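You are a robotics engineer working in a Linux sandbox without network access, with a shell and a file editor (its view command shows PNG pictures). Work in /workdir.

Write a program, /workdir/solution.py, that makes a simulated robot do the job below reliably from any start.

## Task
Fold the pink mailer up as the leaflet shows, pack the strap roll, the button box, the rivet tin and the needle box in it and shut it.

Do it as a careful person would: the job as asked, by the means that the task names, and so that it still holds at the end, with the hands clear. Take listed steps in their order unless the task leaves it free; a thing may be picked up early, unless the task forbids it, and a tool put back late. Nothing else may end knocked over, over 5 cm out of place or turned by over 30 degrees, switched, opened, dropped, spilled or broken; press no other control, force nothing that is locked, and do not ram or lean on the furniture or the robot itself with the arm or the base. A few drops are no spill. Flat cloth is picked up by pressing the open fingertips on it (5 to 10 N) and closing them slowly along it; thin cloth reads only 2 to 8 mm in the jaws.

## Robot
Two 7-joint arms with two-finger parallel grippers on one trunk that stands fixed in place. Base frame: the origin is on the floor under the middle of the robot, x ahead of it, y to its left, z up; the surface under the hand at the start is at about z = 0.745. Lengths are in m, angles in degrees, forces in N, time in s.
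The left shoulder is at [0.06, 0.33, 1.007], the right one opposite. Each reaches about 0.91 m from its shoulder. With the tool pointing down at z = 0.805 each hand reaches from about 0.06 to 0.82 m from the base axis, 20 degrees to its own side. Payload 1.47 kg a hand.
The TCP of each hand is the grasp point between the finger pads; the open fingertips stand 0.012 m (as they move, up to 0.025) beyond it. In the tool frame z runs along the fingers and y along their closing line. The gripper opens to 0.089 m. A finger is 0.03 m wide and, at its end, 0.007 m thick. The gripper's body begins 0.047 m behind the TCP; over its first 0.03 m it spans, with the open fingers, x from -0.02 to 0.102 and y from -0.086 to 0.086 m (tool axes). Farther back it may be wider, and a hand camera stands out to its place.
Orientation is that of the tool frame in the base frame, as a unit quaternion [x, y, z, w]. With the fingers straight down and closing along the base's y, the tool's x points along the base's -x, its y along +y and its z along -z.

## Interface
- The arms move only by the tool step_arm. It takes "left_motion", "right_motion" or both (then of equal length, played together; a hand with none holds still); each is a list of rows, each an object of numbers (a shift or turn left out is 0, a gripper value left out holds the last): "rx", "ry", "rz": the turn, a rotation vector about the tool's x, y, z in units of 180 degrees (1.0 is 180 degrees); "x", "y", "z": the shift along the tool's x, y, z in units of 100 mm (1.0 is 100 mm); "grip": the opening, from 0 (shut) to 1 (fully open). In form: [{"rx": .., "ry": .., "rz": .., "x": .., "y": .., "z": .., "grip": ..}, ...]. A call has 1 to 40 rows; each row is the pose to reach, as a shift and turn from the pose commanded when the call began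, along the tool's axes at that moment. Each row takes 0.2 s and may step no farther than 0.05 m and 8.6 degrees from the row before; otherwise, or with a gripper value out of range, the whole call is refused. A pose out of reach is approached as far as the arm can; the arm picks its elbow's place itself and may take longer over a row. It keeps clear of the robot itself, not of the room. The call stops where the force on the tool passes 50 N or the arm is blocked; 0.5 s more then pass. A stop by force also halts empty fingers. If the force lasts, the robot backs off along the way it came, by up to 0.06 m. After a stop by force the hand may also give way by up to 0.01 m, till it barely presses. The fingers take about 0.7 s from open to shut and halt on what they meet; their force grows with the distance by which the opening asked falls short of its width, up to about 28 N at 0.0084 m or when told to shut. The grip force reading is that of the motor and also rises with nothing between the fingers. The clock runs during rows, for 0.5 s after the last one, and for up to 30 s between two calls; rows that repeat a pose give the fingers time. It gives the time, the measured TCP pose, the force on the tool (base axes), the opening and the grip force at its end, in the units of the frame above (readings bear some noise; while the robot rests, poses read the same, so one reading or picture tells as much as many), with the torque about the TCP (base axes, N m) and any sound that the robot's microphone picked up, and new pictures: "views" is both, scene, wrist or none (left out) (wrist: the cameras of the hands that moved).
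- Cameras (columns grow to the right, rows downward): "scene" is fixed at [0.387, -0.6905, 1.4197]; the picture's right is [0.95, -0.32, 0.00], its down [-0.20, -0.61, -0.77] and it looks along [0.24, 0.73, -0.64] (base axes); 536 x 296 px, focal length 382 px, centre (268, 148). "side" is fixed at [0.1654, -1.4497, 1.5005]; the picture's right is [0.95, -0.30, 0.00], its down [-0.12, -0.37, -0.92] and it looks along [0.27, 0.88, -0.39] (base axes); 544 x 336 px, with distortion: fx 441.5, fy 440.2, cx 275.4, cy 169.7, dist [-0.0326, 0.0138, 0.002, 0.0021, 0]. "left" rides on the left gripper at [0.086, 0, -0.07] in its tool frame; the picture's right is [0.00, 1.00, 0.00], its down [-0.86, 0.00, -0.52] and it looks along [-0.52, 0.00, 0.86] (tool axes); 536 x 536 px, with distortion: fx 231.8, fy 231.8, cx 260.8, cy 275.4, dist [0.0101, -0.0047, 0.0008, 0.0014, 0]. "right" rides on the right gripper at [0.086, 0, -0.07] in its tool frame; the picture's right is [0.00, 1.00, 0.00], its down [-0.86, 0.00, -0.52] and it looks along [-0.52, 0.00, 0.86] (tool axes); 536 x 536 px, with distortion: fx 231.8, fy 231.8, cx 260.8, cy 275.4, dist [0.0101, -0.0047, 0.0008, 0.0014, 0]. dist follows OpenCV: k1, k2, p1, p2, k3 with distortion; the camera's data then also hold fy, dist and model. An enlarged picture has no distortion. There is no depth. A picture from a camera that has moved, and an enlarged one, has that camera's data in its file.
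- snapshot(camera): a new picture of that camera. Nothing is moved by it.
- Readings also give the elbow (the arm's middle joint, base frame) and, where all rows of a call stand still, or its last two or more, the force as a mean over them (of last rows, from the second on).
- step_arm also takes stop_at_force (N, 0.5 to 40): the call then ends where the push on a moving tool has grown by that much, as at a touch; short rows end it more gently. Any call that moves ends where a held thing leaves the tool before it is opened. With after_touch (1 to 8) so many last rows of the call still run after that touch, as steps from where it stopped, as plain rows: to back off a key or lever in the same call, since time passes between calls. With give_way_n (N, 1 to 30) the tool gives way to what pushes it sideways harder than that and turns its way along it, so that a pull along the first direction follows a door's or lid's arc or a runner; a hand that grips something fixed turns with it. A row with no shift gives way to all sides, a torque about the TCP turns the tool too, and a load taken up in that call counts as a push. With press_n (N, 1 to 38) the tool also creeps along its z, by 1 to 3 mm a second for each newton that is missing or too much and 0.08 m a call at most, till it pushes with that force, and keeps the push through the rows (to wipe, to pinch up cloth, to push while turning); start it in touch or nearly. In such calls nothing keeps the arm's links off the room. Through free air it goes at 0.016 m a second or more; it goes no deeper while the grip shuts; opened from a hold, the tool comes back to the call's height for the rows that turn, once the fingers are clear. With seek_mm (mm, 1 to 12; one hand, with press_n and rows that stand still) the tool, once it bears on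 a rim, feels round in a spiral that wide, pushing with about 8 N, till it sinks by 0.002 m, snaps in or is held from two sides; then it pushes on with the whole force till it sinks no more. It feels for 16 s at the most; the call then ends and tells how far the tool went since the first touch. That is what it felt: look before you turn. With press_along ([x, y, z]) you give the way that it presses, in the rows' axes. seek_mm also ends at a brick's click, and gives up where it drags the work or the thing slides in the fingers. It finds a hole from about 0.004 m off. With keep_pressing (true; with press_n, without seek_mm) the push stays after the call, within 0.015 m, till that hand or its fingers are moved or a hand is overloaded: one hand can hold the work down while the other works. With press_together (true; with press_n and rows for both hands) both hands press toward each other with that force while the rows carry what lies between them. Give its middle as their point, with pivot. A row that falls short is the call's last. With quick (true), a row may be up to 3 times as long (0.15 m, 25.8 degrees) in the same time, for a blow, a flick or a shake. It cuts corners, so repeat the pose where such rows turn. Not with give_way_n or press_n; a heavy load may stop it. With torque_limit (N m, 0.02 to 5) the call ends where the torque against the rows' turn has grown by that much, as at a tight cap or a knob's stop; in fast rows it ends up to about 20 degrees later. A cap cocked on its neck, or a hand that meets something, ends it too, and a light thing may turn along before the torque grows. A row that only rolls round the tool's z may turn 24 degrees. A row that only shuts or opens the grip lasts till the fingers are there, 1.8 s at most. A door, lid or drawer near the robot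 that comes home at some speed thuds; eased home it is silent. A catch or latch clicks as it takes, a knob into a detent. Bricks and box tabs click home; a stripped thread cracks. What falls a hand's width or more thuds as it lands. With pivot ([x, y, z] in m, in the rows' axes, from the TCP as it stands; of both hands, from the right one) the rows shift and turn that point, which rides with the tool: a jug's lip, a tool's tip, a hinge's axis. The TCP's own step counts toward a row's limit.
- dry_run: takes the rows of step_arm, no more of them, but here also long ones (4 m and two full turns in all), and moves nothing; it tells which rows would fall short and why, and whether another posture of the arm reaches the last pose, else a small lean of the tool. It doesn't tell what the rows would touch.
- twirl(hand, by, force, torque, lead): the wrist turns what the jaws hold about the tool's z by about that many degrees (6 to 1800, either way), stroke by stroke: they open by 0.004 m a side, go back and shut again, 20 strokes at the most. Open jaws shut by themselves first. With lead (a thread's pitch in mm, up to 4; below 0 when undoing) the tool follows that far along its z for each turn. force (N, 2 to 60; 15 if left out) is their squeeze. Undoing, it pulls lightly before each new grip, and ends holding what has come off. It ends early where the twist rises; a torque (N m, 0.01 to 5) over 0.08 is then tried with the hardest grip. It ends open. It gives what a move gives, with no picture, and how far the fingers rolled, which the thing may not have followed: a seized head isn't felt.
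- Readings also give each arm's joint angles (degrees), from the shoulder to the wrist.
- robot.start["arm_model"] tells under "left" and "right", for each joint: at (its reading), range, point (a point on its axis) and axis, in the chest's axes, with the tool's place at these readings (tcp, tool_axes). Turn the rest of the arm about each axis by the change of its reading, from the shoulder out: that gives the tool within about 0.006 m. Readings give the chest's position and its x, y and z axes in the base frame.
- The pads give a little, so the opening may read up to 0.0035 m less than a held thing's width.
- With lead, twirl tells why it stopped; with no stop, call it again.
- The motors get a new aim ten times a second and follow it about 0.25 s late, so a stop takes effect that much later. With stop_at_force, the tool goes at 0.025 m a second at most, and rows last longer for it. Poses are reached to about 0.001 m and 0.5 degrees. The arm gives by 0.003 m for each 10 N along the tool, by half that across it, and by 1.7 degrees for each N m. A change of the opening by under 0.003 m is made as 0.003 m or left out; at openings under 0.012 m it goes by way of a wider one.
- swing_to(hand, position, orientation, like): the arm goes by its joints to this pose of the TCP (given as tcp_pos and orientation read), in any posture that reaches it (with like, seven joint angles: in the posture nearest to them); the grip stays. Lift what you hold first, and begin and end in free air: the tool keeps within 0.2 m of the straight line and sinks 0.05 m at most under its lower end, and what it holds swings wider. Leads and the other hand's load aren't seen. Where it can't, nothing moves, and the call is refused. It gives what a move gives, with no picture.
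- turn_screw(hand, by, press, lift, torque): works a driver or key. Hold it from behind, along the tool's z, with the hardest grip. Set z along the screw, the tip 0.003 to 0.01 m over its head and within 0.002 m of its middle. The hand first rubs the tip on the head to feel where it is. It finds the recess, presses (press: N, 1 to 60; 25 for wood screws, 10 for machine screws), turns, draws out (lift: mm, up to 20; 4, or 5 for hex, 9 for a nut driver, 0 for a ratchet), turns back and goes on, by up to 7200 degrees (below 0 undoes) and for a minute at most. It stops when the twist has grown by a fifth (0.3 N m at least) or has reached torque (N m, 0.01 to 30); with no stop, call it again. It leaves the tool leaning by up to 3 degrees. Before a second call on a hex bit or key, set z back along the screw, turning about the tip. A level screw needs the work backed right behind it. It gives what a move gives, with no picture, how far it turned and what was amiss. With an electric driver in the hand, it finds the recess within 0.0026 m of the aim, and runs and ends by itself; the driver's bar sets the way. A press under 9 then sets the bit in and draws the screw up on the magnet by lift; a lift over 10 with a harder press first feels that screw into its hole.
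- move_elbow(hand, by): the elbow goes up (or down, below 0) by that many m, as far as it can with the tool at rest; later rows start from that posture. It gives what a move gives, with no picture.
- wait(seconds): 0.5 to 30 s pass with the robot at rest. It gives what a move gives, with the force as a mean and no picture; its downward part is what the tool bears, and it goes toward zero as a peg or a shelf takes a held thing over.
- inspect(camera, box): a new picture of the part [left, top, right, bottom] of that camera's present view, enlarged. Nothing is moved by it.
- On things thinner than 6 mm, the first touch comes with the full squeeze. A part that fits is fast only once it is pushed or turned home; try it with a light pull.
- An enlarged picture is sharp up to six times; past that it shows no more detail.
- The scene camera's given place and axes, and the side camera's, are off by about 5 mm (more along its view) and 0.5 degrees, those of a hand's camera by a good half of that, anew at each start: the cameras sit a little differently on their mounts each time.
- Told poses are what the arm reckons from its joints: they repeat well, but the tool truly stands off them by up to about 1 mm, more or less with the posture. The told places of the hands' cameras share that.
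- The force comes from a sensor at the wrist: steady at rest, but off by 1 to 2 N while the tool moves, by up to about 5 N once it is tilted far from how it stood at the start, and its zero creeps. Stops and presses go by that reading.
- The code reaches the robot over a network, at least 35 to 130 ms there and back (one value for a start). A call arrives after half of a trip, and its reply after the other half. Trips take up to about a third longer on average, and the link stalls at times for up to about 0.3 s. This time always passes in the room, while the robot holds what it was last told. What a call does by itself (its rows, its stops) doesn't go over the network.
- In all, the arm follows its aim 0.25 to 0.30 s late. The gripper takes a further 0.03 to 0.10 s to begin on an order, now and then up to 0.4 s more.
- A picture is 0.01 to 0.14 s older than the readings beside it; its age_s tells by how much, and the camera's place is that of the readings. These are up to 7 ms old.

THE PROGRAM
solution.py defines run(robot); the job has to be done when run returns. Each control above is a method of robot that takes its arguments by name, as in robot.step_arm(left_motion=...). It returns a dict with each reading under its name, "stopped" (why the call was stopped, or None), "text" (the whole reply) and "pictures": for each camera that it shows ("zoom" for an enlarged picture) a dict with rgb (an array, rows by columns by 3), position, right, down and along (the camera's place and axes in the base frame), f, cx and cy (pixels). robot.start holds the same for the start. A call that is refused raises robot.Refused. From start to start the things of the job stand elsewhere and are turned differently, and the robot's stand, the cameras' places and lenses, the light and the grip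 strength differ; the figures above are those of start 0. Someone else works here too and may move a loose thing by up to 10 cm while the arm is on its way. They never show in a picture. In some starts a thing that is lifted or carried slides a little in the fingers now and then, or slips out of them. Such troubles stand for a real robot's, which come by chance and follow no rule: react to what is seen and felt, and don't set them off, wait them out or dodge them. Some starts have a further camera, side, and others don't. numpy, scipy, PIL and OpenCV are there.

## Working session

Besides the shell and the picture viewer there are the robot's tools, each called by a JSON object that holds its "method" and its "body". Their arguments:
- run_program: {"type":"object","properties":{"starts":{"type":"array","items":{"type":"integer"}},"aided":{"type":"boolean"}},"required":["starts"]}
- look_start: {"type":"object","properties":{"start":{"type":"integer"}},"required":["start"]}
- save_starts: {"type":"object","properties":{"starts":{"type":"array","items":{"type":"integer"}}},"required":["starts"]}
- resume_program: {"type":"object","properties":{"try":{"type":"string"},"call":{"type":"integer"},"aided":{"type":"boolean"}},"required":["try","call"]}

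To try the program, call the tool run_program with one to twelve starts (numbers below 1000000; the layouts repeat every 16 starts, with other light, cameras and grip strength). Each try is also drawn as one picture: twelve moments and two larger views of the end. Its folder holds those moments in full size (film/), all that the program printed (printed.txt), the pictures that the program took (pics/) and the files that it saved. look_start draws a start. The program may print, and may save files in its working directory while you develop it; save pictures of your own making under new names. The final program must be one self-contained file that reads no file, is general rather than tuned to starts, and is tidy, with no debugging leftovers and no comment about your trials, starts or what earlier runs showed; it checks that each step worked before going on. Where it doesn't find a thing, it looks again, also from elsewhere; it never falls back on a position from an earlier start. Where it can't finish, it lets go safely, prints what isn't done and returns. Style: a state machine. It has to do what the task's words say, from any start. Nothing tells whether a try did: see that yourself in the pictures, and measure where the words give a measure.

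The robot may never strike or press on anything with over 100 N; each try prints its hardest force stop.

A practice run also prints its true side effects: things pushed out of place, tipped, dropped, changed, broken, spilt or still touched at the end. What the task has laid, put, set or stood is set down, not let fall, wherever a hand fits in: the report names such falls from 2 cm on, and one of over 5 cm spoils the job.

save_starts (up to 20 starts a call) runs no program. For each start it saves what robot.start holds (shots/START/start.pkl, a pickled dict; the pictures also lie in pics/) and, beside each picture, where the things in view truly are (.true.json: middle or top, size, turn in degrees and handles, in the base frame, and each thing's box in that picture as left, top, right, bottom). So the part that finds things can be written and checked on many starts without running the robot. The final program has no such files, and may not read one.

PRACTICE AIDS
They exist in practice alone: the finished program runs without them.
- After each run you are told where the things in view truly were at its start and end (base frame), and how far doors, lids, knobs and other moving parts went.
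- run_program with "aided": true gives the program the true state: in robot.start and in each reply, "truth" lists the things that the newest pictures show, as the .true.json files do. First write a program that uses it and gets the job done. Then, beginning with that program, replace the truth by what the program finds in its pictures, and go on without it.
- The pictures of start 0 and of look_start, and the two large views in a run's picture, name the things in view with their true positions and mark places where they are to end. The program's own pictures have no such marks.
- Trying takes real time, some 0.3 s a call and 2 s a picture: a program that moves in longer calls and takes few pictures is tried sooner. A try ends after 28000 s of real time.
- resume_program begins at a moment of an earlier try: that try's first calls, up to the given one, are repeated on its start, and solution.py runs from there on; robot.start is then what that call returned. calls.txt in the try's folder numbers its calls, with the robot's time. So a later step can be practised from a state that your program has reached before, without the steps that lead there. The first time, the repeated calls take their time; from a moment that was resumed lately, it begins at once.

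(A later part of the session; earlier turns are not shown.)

```bash
cd /workdir; cat dev/exp1.py; echo ------; cat dev/res.py; echo -----; cat dev/mk.sh; echo -----; cat dev/final.sh; wc -l dev/*.py
```

```text
_go=Rig.go
def _go2(self,side,*wp,**o):
    if o.get('stop_at_force')==22:
        job=self.robot.job; poses=self.dense(side,wp,o['step'],8.3); B=job.box
        cuts=_SPLIT or list(range(3,len(poses),3))
        for a,b in zip([0]+cuts,cuts+[len(poses)]):
            r=_go(self,side,*poses[a:b],**o)
            m=self.measured(side); near=m.p+m.R@[0,side*m.width/2,tip_length(m.width)]; far=m.p+m.R@[0,-side*m.width/2,tip_length(m.width)]
            t=_T(self.reply)
            job.say('row %d w %.1f/%.1f near %s far %s'%(b,m.width,poses[b-1].width,B.local(near)[[0,2]].round(1),B.local(far)[[0,2]].round(1))+str([(n,round(t[n]['now'],1)) for n in('lid','tuck flap') if n in t]))
            if r: return r
        return r
    return _go(self,side,*wp,**o)
Rig.go=_go2
_SPLIT=[]
------
# res.py RUN MARK [STATE] [UNTIL] : builds solution.py to resume from a dumped state; prints the call number
import sys,subprocess,glob
run=glob.glob('/workdir/runs/%s*'%sys.argv[1])[0]; mark=sys.argv[2]
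state=sys.argv[3] if len(sys.argv)>3 else mark; until=sys.argv[4] if len(sys.argv)>4 else 'done'
d=open(f'{run}/state_{mark}.txt').read(); t=eval(d)['time']
calls=[l.split() for l in open(run+'/calls.txt') if l.strip() and l.split()[0].isdigit()]
n=[int(c[0]) for c in calls if float(c[1])<=t+.06 and c[3] not in('snapshot','inspect')][-1]
subprocess.run(['/workdir/dev/mk.sh',f'drive(robot,{state!r},{until!r},{d})'])
print(run.split('/')[-1],'call',n)
-----
#!/bin/bash
# mk.sh 'python body of run()'
cd /workdir; cat dev/rig.py dev/see*.py dev/job?.py dev/dbg.py dev/exp1.py > solution.py; printf '\n\ndef run(robot):\n    %s\n' "$1" >> solution.py; python3 -c "import ast;ast.parse(open('solution.py').read())"; python3 -m pyflakes solution.py 2>/dev/null | head
-----
#!/bin/bash
cd /workdir; cat dev/head.py dev/rig.py dev/see.py dev/see2.py dev/job1.py dev/job2.py | grep -v '# dbg$' > solution.py
python3 - <<'PY'
import ast,re,collections
src=open('/workdir/solution.py').read(); t=ast.parse(src)
defs=[n.name for n in ast.walk(t) if isinstance(n,(ast.FunctionDef,ast.ClassDef))]+[x.id for n in t.body if isinstance(n,ast.Assign) for g in n.targets for x in ast.walk(g) if isinstance(x,ast.Name)]+[a.asname or a.name for n in t.body if isinstance(n,(ast.Import,ast.ImportFrom)) for a in n.names]
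print('lines',src.count('\n'),'longest',max(map(len,src.split('\n'))),'unused',[d for d in defs if len(re.findall(r'\b'+d+r'\b',src))<2 and d!='run'])
for f in ast.walk(t):
    if isinstance(f,ast.FunctionDef):
        st={x.id for x in ast.walk(f) if isinstance(x,ast.Name) and isinstance(x.ctx,ast.Store)}|{a.arg for a in f.args.args}; ld={x.id for x in ast.walk(f) if isinstance(x,ast.Name) and isinstance(x.ctx,ast.Load)}
        if st-ld-{'_','self'}: print(f.name,st-ld)
print([l for l in src.split('\n') if re.search(r'say\(|seen\(|truth|dbg|open\(',l)])
exec(src,{})
PY
    54 dev/base.py
    14 dev/c1.py
    16 dev/cam.py
    62 dev/clear.py
    88 dev/dbg.py
    11 dev/ends.py
    10 dev/errs.py
    17 dev/exp1.py
   100 dev/fake.py
     1 dev/fakehooks.py
     9 dev/ftrace.py
     5 dev/head.py
    28 dev/ikwall.py
    21 dev/ikwall2.py
     8 dev/j6.py
   182 dev/job1.py
   729 dev/job2.py
    41 dev/kin.py
    18 dev/mont.py
    20 dev/off.py
     9 dev/res.py
   207 dev/rig.py
    19 dev/seat.py
   316 dev/see.py
    58 dev/see2.py
    70 dev/sk1.py
    18 dev/sk2.py
    35 dev/sk3.py
    23 dev/spy.py
     8 dev/spy2.py
    26 dev/t1.py
    18 dev/t10.py
    25 dev/t11.py
    18 dev/t12.py
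    70 dev/t2.py
    32 dev/t3.py
     2 dev/t4.py
    13 dev/t5.py
     8 dev/t6.py
    29 dev/t7.py
    16 dev/t8.py
    19 dev/t9.py
    25 dev/vw.py
  2498 total
```

```bash
cd /workdir; cat dev/job2.py
```

```text
# ---------------------------------------------------------------- the job

STEPS = {"survey": "finding the flat mailer", "front_wall": "raising the front wall", "place": "creasing the front wall",
         "back_wall": "raising the back wall", "ears": "turning the ears in", "flaps": "raising the side flaps",
         "sides": "rolling the side walls over", "pack": "packing", "check_contents": "checking the contents",
         "wings": "folding the lid's wings", "tuck": "folding the tuck flap", "shut": "shutting the lid"}
TRIES = 5
LOOKOUT = (-55, 175, 135, 40, 165)      # from where a hand watches the mailer: u, v, z, opening and roll
LEAN = 25                               # the holder leans out of the other hand's way


class Job:
    """Each state is a method that returns the name of the next one, or raises Trouble."""

    def __init__(self, robot):
        self.robot, self.rig = robot, Rig(robot)
        self.model, self.tables = {}, {}            # the mailer and the cameras as last seen; the table's colour in each camera
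        self.loose, self.doubtful = [], []          # creases fitted at every look, and those that a step has just worked on
        self.goal, self.worker = None, 1            # where to fold, and the hand that does the one-sided steps
        self.holder, self.held = None, None         # the hand on the front wall, and where it holds the mailer
        self.lean = LEAN
        self.curled = {}                            # for each side flap that was rolled, the number of clicks heard before
        self.rolled, self.winged = [], []           # the sides whose walls and wings are done
        self.spots, self.packed = {}, []            # where the items were last seen, and which of them are in
        self.item, self.taken = None, None          # the item at hand, and where it was picked up
        self.pending, self.troubles = None, []

    @property
    def box(self):
        return Frame(self.model["x"], self.model["y"], self.model["yaw"])

    # ---- looking

    def view(self, s, hide=()):
        hand = HANDS[s]
        picture = self.robot.snapshot(camera=hand)["pictures"][hand]
        other = arm_balls(self.rig.measured(-s), 1000 * self.rig.read(-s, "elbow")) + list(hide)
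        view = View(hand, picture, self.rig.measured(s), self.tables.get(hand), other).mount(self.model)
        self.tables[hand] = view.table
        return view

    def look(self, *sides):
        """Brings the model up to date from the cameras of these hands."""
        things = [(self.box.point([*ITEMS[name].place, 12]), max(ITEMS[name].size) / 2 + 6) for name in self.packed]
        things += [(self.rig.aim[self.rig.carrier].p - 25 * UP, 45)] if self.rig.carrier else []
        views = [self.view(s, things) for s in sides]
        model = refit(views, self.model, self.loose, self.doubtful)
        self.seen(views, model)  # dbg
        if mismatch(views, model) > .25:
            raise Trouble("the mailer does not look as it should")
        self.model, self.doubtful = model, []
        return views

    def expect(self, angles):
        """Notes the angles at which creases should end; the next look tests them."""
        self.model.update(angles)
        self.loose += [name for name in angles if name not in self.loose]
        self.doubtful += [name for name in angles if name not in self.doubtful]

    def fix(self, angles):
        """Notes the angles of creases that can't move any more."""
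        self.model.update(angles)
        self.loose = [name for name in self.loose if name not in angles]
        self.doubtful = [name for name in self.doubtful if name not in angles]

    def inside(self, spot):
        return spot is not None and np.all(np.abs(self.box.local(spot.origin)[:2]) < [60, 88])

    # ---- getting about

    def hover(self, s, u, v, z, width, roll):
        return self.box.pose(s, [u, v, z], leaning(roll=roll), width)

    def lookout(self, s):
        return self.hover(s, *LOOKOUT)

    def sidelong(self, s):
        """From where a hand sees the lid and its flaps in profile."""
        return self.box.pose(s, [0, 200, 190], leaning(40, 0, 180), 0)

    def aside(self, s):
        return self.box.pose(s, [-20, 215, 110], leaning(45, 0, 180), 0)

    def gate(self, s, pose):
        """This pose, moved to the free space beside the box through which a hand passes between box and tray."""
        return Pose(self.box.point([-50, 235, 135], s), pose.R, pose.width)

    def fly(self, s, *poses):
        """A brisk move through downward poses."""
        self.rig.travel({s: [step for a, b in zip((self.rig.aim[s], *poses), poses) for step in unwound(s, a, b)]})

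    def park(self, s):
        """Brings a hand to its lookout, round the lid."""
        if np.linalg.norm(self.rig.aim[s].p - self.lookout(s).p) > 15:
            self.fly(s, self.gate(s, self.rig.aim[s]), self.gate(s, self.lookout(s)), self.lookout(s))

    def spread(self, x, y, z):
        """Both hands look down from either side of a place, with the arms in an easy posture."""
        poses = {s: Frame(x, y, 0).pose(s, [0, 150, z], leaning(roll=15), JAW) for s in HANDS}
        for s in sorted(HANDS, key=lambda s: -s * y):
            self.rig.swing(s, poses[s].shifted([0, 60 * s, 50]))
        self.rig.travel({s: [pose] * 2 for s, pose in poses.items()})

    # ---- holding the mailer

    def pinched(self, s):
        """Whether there is one layer of card between the pads."""
        return 1.5 < self.rig.measured(s).width < 5.5

    def grip(self, wall=88, width=0, reach=35):
        return wall_grip(self.held, self.holder, self.lean, wall, width, reach)

    def hold(self, s, lean=LEAN, watch=LOOKOUT, stray=40):
        """One hand pinches the front wall from above while the other watches, and draws a mailer that has strayed to the work place."""
        rig = self.rig
        if (self.holder, self.lean) == (s, lean) and self.pinched(s):
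            rig.travel({-s: [self.hover(-s, *watch)] * 2})
        else:
            self.release()
            above = wall_grip(self.box, s, lean, 88, 40, 110)
            rig.travel({s: [self.hover(s, -70, 180, 140, 40, 90), above, above], -s: [self.hover(-s, *watch)]})
            self.look(-s)
            wall = self.model["front"]
            rig.go(s, *[wall_grip(self.box, s, lean, wall, 40, reach) for reach in (85, 35)])
            self.pinch_front(s, lean, wall)
        self.look(-s)
        flap_ends = [(0, 230, 0), (0, -230, 0)]
        if np.abs(self.box.point(flap_ends) - self.goal.point(flap_ends)).max() > stray:
            self.held = self.goal
            self.model.update(x=self.goal.origin[0], y=self.goal.origin[1], yaw=self.goal.yaw)
            rig.move({s: [self.grip()], -s: [self.hover(-s, *watch)]}, step=20, swing=5)
            self.look(-s)

    def pinch_front(self, s, lean, wall):
        self.rig.go(s, *[wall_grip(self.box, s, lean, wall, width, 35) for width in (22, 12, 0, 0)])
        if not self.pinched(s):
            raise Trouble("the front wall is not between the pads")
        self.holder, self.held, self.lean = s, self.box, lean
        self.model["front"] = 88
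        self.rig.go(s, self.grip())

    def release(self):
        """Eases the front wall to where it stands by itself, and lets go of it."""
        if self.holder:
            rest = self.model["front"] = 88 if self.rolled else 80
            s, way = self.holder, [self.grip(rest, width) for width in (0, 34, 34)] + [self.grip(rest, 34, 110)]
            self.holder = None
            self.rig.go(s, *way)

    # ---- finding the blank and raising its front wall

    def survey(self):
        for x in (None, 460, 560, 380):
            if x:
                self.spread(x, 0, 280)
            self.tables = {}
            views = [self.view(s) for s in HANDS]
            found = find_blank(views)
            if found:
                break
        else:
            raise Trouble("the flat mailer is not in sight")
        self.model = fit(views, found, ["x", "y", "yaw"], (8, 4, 4))
        self.spread(self.model["x"] + 25, self.model["y"], 200)
        steady = self.look(*HANDS)
        views += steady
        for roll in (90, 165):
            before = self.box.origin
            self.rig.travel({s: [self.hover(s, -55, 175, 135, 40, roll)] * 2 for s in HANDS})
            views += self.look(*HANDS)
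            steady = views[-2:] + (steady if np.linalg.norm(self.box.origin - before) < 15 else [])
        for hand in HANDS.values():
            self.model = calibrate([view for view in steady if view.hand == hand], self.model)
        self.seen(steady[:2], self.model)  # dbg
        self.say("mounts " + str([round(float(self.model[h + " " + n]), 1) for h in HANDS.values() for n in MOUNT]))  # dbg
        views = [view.mount(self.model) for view in views]
        self.spots = {name: find_item(views, item)[0] for name, item in ITEMS.items()}
        edge = find_table_edge(views)
        self.goal = work_place(self.model, edge, find_tray_rims(views, edge))
        self.say("goal %s %s" % (self.goal.origin, edge))  # dbg
        self.worker = 1 if self.goal.origin[1] > 45 else -1
        self.expect({"front": 0})
        return "front_wall"

    def front_wall(self):
        """Raises the front wall while the other hand holds the floor down, and takes it in the jaws."""
        rig, s = self.rig, -self.worker
        if self.model["front"] > 60:
            return "place"
        rig.travel({-s: [floor_presser(self.box, -s, 110)] * 2, s: [self.hover(s, -100, 110, 130, 76, 70)]})
        self.look(s)
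        rig.move({s: [wall_lifter(self.box, s, 0, 8, rise) for rise in (70, 30, 6)], -s: [floor_presser(self.box, -s, z) for z in (80, 40, 9)]})
        level = self.feel_table(s)
        for lifts in range(6):
            self.press_floor(-s)
            if self.model["front"] > 14:
                break
            if lifts:
                rig.go(s, *[wall_lifter(self.box, s, 0, 8, rise) for rise in (30, 6, level)])
            self.lift_edge(s, level)
            self.look(s)
        box, wall = self.box, self.model["front"]
        if wall <= 14:
            raise Trouble("the front wall keeps slipping off the finger")
        self.expect({"front": 88})
        ready = wall_raiser(box, s, wall, wall, 9)
        rig.go(s, ready.shifted(40 * UP), ready, *[wall_raiser(box, s, a, wall) for a in (wall, *span(wall, 88, 6))])
        self.pinch_front(s, LEAN, 88)
        rig.go(-s, rig.aim[-s].shifted(12 * UP), rig.aim[-s].shifted(90 * UP - 60 * s * box.R[:, 1]))
        self.look(-s)
        return "place"

    def feel_table(self, s):
        """Sets the near fingertip firmly on the table before the front wall's edge; tells how much higher than reckoned it is then."""
        rig = self.rig
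        idle = rig.force(s)[2]
        for depth in (2, 3.5, 5):
            rig.go(s, *[wall_lifter(self.box, s, 0, 8, -depth)] * 2, step=3)
            if rig.force(s)[2] - idle > 1.5:
                break
        level = rig.measured(s).p[2] - wall_lifter(self.box, s, 0).p[2]
        self.say("level %.1f" % level)  # dbg
        if level > 1.6:
            raise Trouble("the finger did not reach the table beside the front wall")
        level -= 1.2
        rig.go(s, wall_lifter(self.box, s, 0, 8, level))
        return level

    def press_floor(self, s):
        """One hand presses the floor down with shut fingers, and draws it towards the robot so that a push from there won't shift it."""
        rig, wanted = self.rig, self.box.R @ [5.5, 0, 27]
        if rig.force(s)[2] < 3 and not rig.go(s, floor_presser(self.box, s, -4), step=3, stop_at_force=3):
            raise Trouble("the floor was not felt")
        for give in (.5, .4, .4, .4):
            missing = wanted - rig.force(s)
            if np.linalg.norm(missing) > 2:
                rig.go(s, rig.aim[s].shifted(-give * missing - .2 * missing[2] * self.box.R[:, 0]), step=3)

    def lift_edge(self, s, level):
        """Presses a pad on the cut edge of the front wall and carries that edge up by friction, so that the crease begins to set."""
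        rig, box, wall = self.rig, self.box, 0
        inward, sideways = box.R[:, 0], box.R[:, 1]
        rig.press(s, inward, 11.5, [wall_lifter(box, s, 0, gap, level) for gap in (4, *[2] * 8)])
        self.say("edge " + str(((rig.aim[s].p - wall_lifter(box, s, 0).p) @ box.R).round(1)) + str((rig.force(s) @ box.R).round(1)))  # dbg
        if -rig.force(s) @ inward < 5:
            raise Trouble("the front wall's edge was not felt")
        self.expect({"front": 15})
        for angles in ([1, 3, 5, 7.5, 10], [12.5, 15, 17.5, 20, 23, 26], [30, 34, 38, 42, 46, 50]):
            if np.linalg.norm(rig.force(s)) > 3:
                drift = .5 * (rig.force(s) @ sideways) * sideways
                offset = rig.aim[s].p + drift - wall_lifter(box, s, wall).p
                middle, wall = (wall + angles[-1]) / 2, angles[-1]
                rig.press(s, cos(middle) * inward - sin(middle) * UP, 11.5, [wall_lifter(box, s, a).shifted(offset) for a in angles])
        rig.go(s, rig.aim[s].shifted(-45 * inward), self.hover(s, -100, 70, 110, 76, 90))

    def place(self):
        """Draws the blank by its front wall to where it is to be folded, and bends that wall far past upright."""
        rig, s = self.rig, -self.worker
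        self.hold(s, watch=(40, 215, 150, 40, 170), stray=4)
        rig.go(s, *map(self.grip, span(88, 134, 6)), slack=12)
        rig.wait(4)
        rig.go(s, *map(self.grip, span(134, 88, 8)))
        if not self.pinched(s):
            raise Trouble("the front wall slipped out of the jaws")
        return "back_wall"

    # ---- the back wall and the ears

    def back_wall(self):
        """Takes a back ear in the jaws and folds the wall far past upright by it."""
        rig, s = self.rig, self.worker
        if self.model.get("back", 0) > 72:
            return "ears"
        self.hold(-s, 0, (40, 170, 120, 40, 160))
        box, wall = self.box, max(self.model.get("back", 0), 0)
        self.take_ear(s, wall)
        self.expect({"back": 88, **{f"{hand} {end} ear": 0 for hand in HANDS.values() for end in WALLS.values()}})
        rig.go(s, *[wall_folder(box, s, a) for a in span(wall, max(wall + 6, 60), 6)])
        self.release()
        rig.travel({-s: [self.hover(-s, -60, 260, 150, 40, 90), self.hover(-s, -55, 270, 150, 40, 165)]})
        rig.unwind(-s)
        rig.go(s, *[wall_folder(box, s, a) for a in span(max(wall + 6, 60), 149, 6)], slack=12)
        self.say("over " + str(rig.read(s, "joint angles")))  # dbg
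        rig.wait(25)
        rig.go(s, *[ear_grip(box, s, a, np.interp(a, [88, 116, 145], [0, -2, -22])) for a in span(149, 92, 7)], ear_grip(box, s, 92, 0, 30, under=False))
        rig.go(s, rig.aim[s].shifted(-70 * rig.aim[s].R[:, 2]))
        rig.travel({s: [rig.aim[s].shifted(box.R @ [0, 50 * s, 10]), self.hover(s, -55, 250, 150, 40, 165)]})
        rig.unwind(s)
        rig.travel({hand: [self.lookout(hand)] for hand in HANDS})
< truncated lines 292-439 >
... rig.press(s, -UP, 27, [side_clamp(box, s, 62)] * 8)
        self.say("pressed")  # dbg
        if rig.clicks == self.curled[s]:
            raise Trouble("the tabs of a side wall do not click in")

    # ---- packing

    def tries(self, name):
        return self.troubles.count(("pack", name))

    def pack(self):
        """The items go in as listed; one that keeps giving trouble waits till its neighbour is out of the way."""
        self.item = min((name for name in ITEMS if name not in self.packed), key=lambda name: self.tries(name) // 3, default=None)
        return "fetch" if self.item else "check_contents"

    def peek(self):
        """A picture of the inside of the box."""
        s = self.worker
        for hand in HANDS:
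            self.park(hand)
        self.fly(s, self.hover(s, -40, 150, 140, 0, 90), self.hover(s, -15, 60, 140, 0, 90))
        view = self.view(s)
        self.fly(s, self.hover(s, -40, 150, 140, 0, 90), self.lookout(s))
        return view

    def search(self, name):
        """Looks for an item from several places over both sides of the table, then in the box."""
        for u, v, roll in ((60, 300, 45), (-60, 230, 90), (160, 330, 100), (-40, 260, 0)):
            for s in HANDS:
                self.fly(s, self.gate(s, self.rig.aim[s]), self.hover(s, u, v, 200, JAW, roll))
            spot, error = find_item([self.view(s) for s in HANDS], ITEMS[name])
            if error < 4.5:
                return spot
        return find_item([self.peek()], ITEMS[name], TABLE + CARD)[0]

    def nearer(self, spot):
        return 1 if self.box.local(spot.origin)[1] > 0 else -1

    def fetch(self):
        """Comes down over an item, looking again on the way till it lies still."""
        rig, name, item = self.rig, self.item, ITEMS[self.item]
        spot = self.spots.pop(name, None) or self.search(name)
        if not spot:
            raise Trouble(f"the {name} is not in sight")
        if self.inside(spot):
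            self.packed.append(name)
            return "pack"
        s = self.nearer(spot)
        self.park(-s)
        route = [self.gate(s, rig.aim[s])] if self.box.local(rig.aim[s].p, s)[1] < 230 else []
        for rise in (120, *[55] * 5):
            aimed = facing(item, spot, s, self.spots, self.tries(name))
            self.fly(s, *route, item_grip(item, aimed, s, rise, GAP))
            view = self.view(s)
            spot, error = find_item([view], item)
            self.say("item %s %s e %.1f" % (name, spot and (spot.origin.round(1), round(aimed.yaw)), error) + str([(t["centre"], round(t["tilt"])) for t in rig.reply.get("truth", []) if t["name"] == name]))  # dbg
            if not spot:
                raise Trouble(f"the {name} is no longer where it was")
            self.note_others(view)
            moved = np.linalg.norm(spot.origin - aimed.origin)
            route = [rig.aim[s].shifted((120 - rise) * UP)] if moved > 25 else []
            self.taken = Frame(*spot.origin[:2], aimed.yaw + (0 if item.round else (spot.yaw - aimed.yaw + 90) % 180 - 90), TRAY)
            self.say("room %.1f" % finger_room(item, self.taken, self.spots))  # dbg
            if rise < 120 and moved < 5 and error < 3 and finger_room(item, self.taken, self.spots) > 0:
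                break
        return "lift"

    def note_others(self, view):
        for name in self.spots:
            spot, error = find_item([view], ITEMS[name])
            if error < 2.5:
                self.spots[name] = spot

    def lift(self):
        """Lowers the jaws round the item, not quite so far if a finger meets the tray's rim, and takes it up."""
        rig, item, spot = self.rig, ITEMS[self.item], self.taken
        s, rise = self.nearer(spot), 0
        rig.go(s, item_grip(item, spot, s, 24, GAP))
        if rig.go(s, item_grip(item, spot, s, 0, GAP), step=5, stop_at_force=4):
            rise = max(rig.aim[s].p[2] - item_grip(item, spot, s, 0, GAP).p[2], 0) + 1.5
        self.say("close at %.1f" % rise)  # dbg
        if rise > 8:
            raise Trouble(f"a finger came down on something instead of beside the {self.item}")
        rig.go(s, *[item_grip(item, spot, s, rise, gap) for gap in (GAP, 7, 2, None, None)])
        rig.carrier = s
        self.check_grip()
        rig.go(s, item_grip(item, spot, s, 105))
        self.check_grip()
        return "stow"

    def gripped(self):
        return -7 < self.rig.measured(self.rig.carrier).width - ITEMS[self.item].width < 4

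    def check_grip(self):
        if not self.gripped():
            raise Trouble(f"the {self.item} is not in the jaws")

    def stow(self):
        """Carries the item round the lid and sets it down on the floor by touch, a little aside if it meets a neighbour."""
        rig, s, item = self.rig, self.rig.carrier, ITEMS[self.item]

        def spot(du=0, dv=0):
            return Frame(*self.box.point([item.place[0] + du, item.place[1] + dv, 0])[:2], self.box.yaw, TABLE + CARD)
        back = min(12 - item.place[0], 0)
        self.fly(s, self.gate(s, item_grip(item, spot(), s)))
        self.check_grip()
        self.look(-s)
        rig.go(s, item_grip(item, spot(back - 10), s, 100), item_grip(item, spot(back), s, 72))
        if rig.go(s, item_grip(item, spot(back), s, 42), item_grip(item, spot(), s, 26), step=5, stop_at_force=7):
            raise Trouble(f"the {self.item} caught on the way into the box")
        for shift in ((0, 0), (-5, 0), (5, 0), (0, -6), (0, 6), (0, 0)):
            rise = self.lower(spot(*shift))
            if rise < 10:
                break
        self.check_grip()
        self.packed.append(self.item)
        self.let_down(spot(*shift), rise)
        rig.go(s, item_grip(item, spot(back), s, 72, 8), item_grip(item, spot(back - 10), s, 110, 8))
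        self.fly(s, self.gate(s, rig.aim[s]))
        return "pack"

    def lower(self, spot):
        """Lowers the item in the jaws till it touches; tells how high above the spot that is."""
        rig, s, item = self.rig, self.rig.carrier, ITEMS[self.item]
        rig.go(s, item_grip(item, spot, s, 26))
        rig.go(s, item_grip(item, spot, s, -4), step=4, stop_at_force=3)
        self.say("set down %.1f w %.1f" % (rig.measured(s).p[2] - item_grip(item, spot, s).p[2], rig.measured(s).width))  # dbg
        return max(rig.measured(s).p[2] - item_grip(item, spot, s).p[2], 0)

    def let_down(self, spot, rise):
        """Opens the jaws from an item that stands on something, and lifts them off it."""
        s, item, self.rig.carrier = self.rig.carrier, ITEMS[self.item], None
        self.rig.go(s, *[item_grip(item, spot, s, rise, gap) for gap in (None, 0, 4, 8, 8)], item_grip(item, spot, s, rise + 30, 8))

    def check_contents(self):
        """An item that doesn't show in the box is fetched again if it shows anywhere else."""
        view = self.peek()
        for name, item in ITEMS.items():
            spot, error = find_item([view], item, TABLE + CARD)  # dbg
            self.say("in box %s %s %.1f" % (name, spot and self.box.local(spot.origin).round(1), error) + str([self.box.local(1000 * np.array(t["centre"])).round() for t in self.rig.reply.get("truth", []) if t["name"] == name]))  # dbg
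            if not self.inside(find_item([view], item, TABLE + CARD)[0]):
                spot = self.spots[name] = self.search(name)
                if spot and not self.inside(spot):
                    self.packed.remove(name)
                    raise Trouble(f"the {name} is not in the box")
        for s in HANDS:
            self.park(s)
        self.look(*HANDS)
        return "wings"

    # ---- the lid

    def wings(self):
        """Folds each wing of the lid almost flat on to it, so that it stays square."""
        rig = self.rig
        for s in (self.worker, -self.worker):
            if s not in self.winged:
                self.hold(-s)
                box, name = self.box, HANDS[s] + " wing"
                ready = wing_folder(box, s, 0, 14)
                rig.travel({s: [self.hover(s, -20, 215, 140, 14, 100), ready.shifted(box.R @ [0, 60 * s, 10])]})
                self.expect({name: 93})
                rig.move({s: [ready, *[wing_folder(box, s, a) for a in (*span(0, 90, 10), *span(90, 168, 8))]],
                          -s: [self.grip().shifted(-2 * UP)]})
                rig.wait(3)
                self.say("wing over w %.1f" % rig.measured(s).width)  # dbg
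                rig.go(s, *[wing_folder(box, s, a, 6) for a in span(168, 90, 13)], wing_folder(box, s, 90, 70))
                rig.travel({s: [self.hover(s, -20, 215, 140, 40, 100), self.sidelong(s)]})
                self.look(s, -s)
                if self.model[name] < 80:
                    raise Trouble("a wing is not folded")
                self.winged.append(s)
                self.fix({name: 93})
        return "tuck"

    def tuck(self):
        """Pinches the tuck flap from the side and rolls it forwards, which creases both it and the lid."""
        rig, s = self.rig, self.worker
        self.release()
        rig.travel({-s: [self.hover(-s, -55, 215, 150, 0, 150), self.sidelong(-s)], s: [self.sidelong(s)]})
        self.look(s, -s)
        box, start = self.box, np.array([self.model.get("lid", 0), self.model.get("tuck", 0)])
        bent, rest = np.array([55, 85]), np.array([32, 48])
        rig.travel({s: [self.hover(s, -20, 215, 170, 40, 220), tuck_grip(box, s, *start, 40, 150)]})
        rig.go(s, *[tuck_grip(box, s, *start, width) for width in (40, 22, 12, 0, 0)])
        if not self.pinched(s):
            raise Trouble("the tuck flap is not between the pads")
        self.expect(dict(zip(("lid", "tuck"), rest)))
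        rig.go(s, *[tuck_grip(box, s, *start + t * (bent - start)) for t in span(0, 1, .05)])
        rig.wait(3)
        rig.go(s, *[tuck_grip(box, s, *bent + t * (rest - bent)) for t in span(0, 1, .125)], *[tuck_grip(box, s, *rest, 24, v) for v in (58, 58, 150)])
        rig.travel({s: [self.sidelong(s)]})
        self.look(s, -s)
        if self.model["tuck"] < 25:
            raise Trouble("the tuck flap is not creased")
        return "shut"

    def shut(self):
        """One hand backs the box while the other bends the tuck flap in behind the front wall and presses the lid down."""
        rig, s = self.rig, self.worker
        box, lid, tuck = self.box.moved(-3, 0), self.model["lid"], self.model["tuck"]
        if lid < 66:
            approach = [tuck_driver(box, s, lid, tuck, gap=gap) for gap in (38, 25, 15, 8, 2)]
            steps = ((40, 52), (48, 56), (53, 70), (55, 88), (57, 109, 3, 74), (63, 111, 10, 62), (70, 107, 20, 50))
            drive = [tuck_driver(box, s, max(angle, min(lid, 55)), *step, gap=-3) for angle, *step in steps]
        else:
            approach, drive = [lid_presser(box, s, lid, 80, 20, 54, gap) for gap in (60, 30, 15, 8, 4)], []
        drive += [lid_presser(box, s, *step) for step in ((75, 80, 20, 54), (80, 85, 16, 58), (86, 88, 13, 58), (95, 90, 13, 58)) if step[0] > lid]
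        behind = box_backer(box, -s, 28).shifted(box.R @ [0, -50 * s, 50])
        rig.travel({-s: [self.hover(-s, 60, 200, 130, 0, 180), behind], s: [self.hover(s, -40, 175, 215, 80, 120), approach[0]]})
        rig.move({-s: [box_backer(box, -s, gap) for gap in (16, 9, 4, 0)], s: approach[1:]})
        self.expect({"lid": 90, "tuck": 90})
        if rig.go(s, *drive, step=4, stop_at_force=22):
            raise Trouble("something is in the lid's way")
        self.say("pressed lid")  # dbg
        rig.wait(10)
        rig.move({s: [lid_presser(box, s, 90, 90, 13, 58, gap) for gap in (5, 15, 80)], -s: [behind]})
        rig.travel({hand: [self.hover(hand, -20, 215, 170, 0, 150), self.sidelong(hand)] for hand in HANDS})
        rig.wait(3)
        self.look(*HANDS)
        if self.model["lid"] < 84:
            raise Trouble("the lid does not stay shut")
        rig.travel({hand: [self.hover(hand, -70, 230, 200, 40, 165)] for hand in HANDS})
        print("The mailer is folded, packed and shut.")
        return "done"

    # ---- setbacks

    def setback(self, state):
        """The state that follows a trouble: each step, and the packing of each item, is tried a few times."""
        if state != "recover":
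            self.pending = state if state in STEPS and state != "check_contents" else "pack"
        self.troubles.append((self.pending, self.item))
        if self.troubles.count(self.troubles[-1]) >= TRIES:
            return "give_up"
        return "survey" if self.pending == "survey" else "recover"

    def recover(self):
        """Lets go of everything and looks afresh."""
        self.let_go()
        self.rig.travel({s: [self.sidelong(s) if self.winged else self.lookout(s)] for s in HANDS})
        self.look(*HANDS)
        return self.pending

    def let_go(self):
        """Puts back what is carried and draws both hands clear, the holder last."""
        rig = self.rig
        if rig.carrier and self.gripped():
            s, item = rig.carrier, ITEMS[self.item]
            if self.box.local(rig.aim[s].p, s)[1] < 235:
                rig.go(s, rig.aim[s].shifted(self.box.R @ [-12, 0, max(TABLE + 125 - rig.aim[s].p[2], 0)]))
                self.fly(s, self.gate(s, rig.aim[s]))
            self.fly(s, item_grip(item, self.taken, s, 105))
            self.let_down(self.taken, self.lower(self.taken))
            self.spots[self.item] = self.taken
        rig.carrier = None
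        for s in sorted(HANDS, key=lambda s: s == self.holder):
            if s == self.holder:
                self.release()
            self.withdraw(s)

    def withdraw(self, s):
        """Opens a little, backs off along the fingers and goes to free air beside the box."""
        rig, now, free = self.rig, self.rig.measured(s), self.hover(s, -55, 260, 180, 40, 110)
        rig.resync(s)
        opened = now.shifted(0, min(now.width + 12, JAW) if now.width > 1.5 else 0)
        away = np.clip(TABLE + 200 - now.p[2], 0, 75) if now.R[2, 2] < -.5 else 75
        rig.go(s, opened, opened, opened.shifted(-away * now.R[:, 2]), slack=np.inf)
        rig.go(s, Pose(free.p, upright(now), opened.width), slack=np.inf)
        rig.swing(s, free)

    def give_up(self):
        try:
            if self.goal:
                self.let_go()
        except (Trouble, self.robot.Refused) as trouble:
            print(f"The hands could not be drawn clear: {trouble}")
        left = list(STEPS)[list(STEPS).index(self.pending):]
        unpacked = ", ".join(name for name in ITEMS if name not in self.packed)
        print("Not done: " + "; ".join(f"packing the {unpacked}" if step == "pack" and unpacked else STEPS[step] for step in left) + ".")
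        return "done"


def run(robot):
    job, state = Job(robot), "survey"
    while state != "done":
        try:
            state = getattr(job, state)()
        except (Trouble, robot.Refused) as trouble:
            print(f"{state}: {trouble}")
            state = job.setback(state)
```

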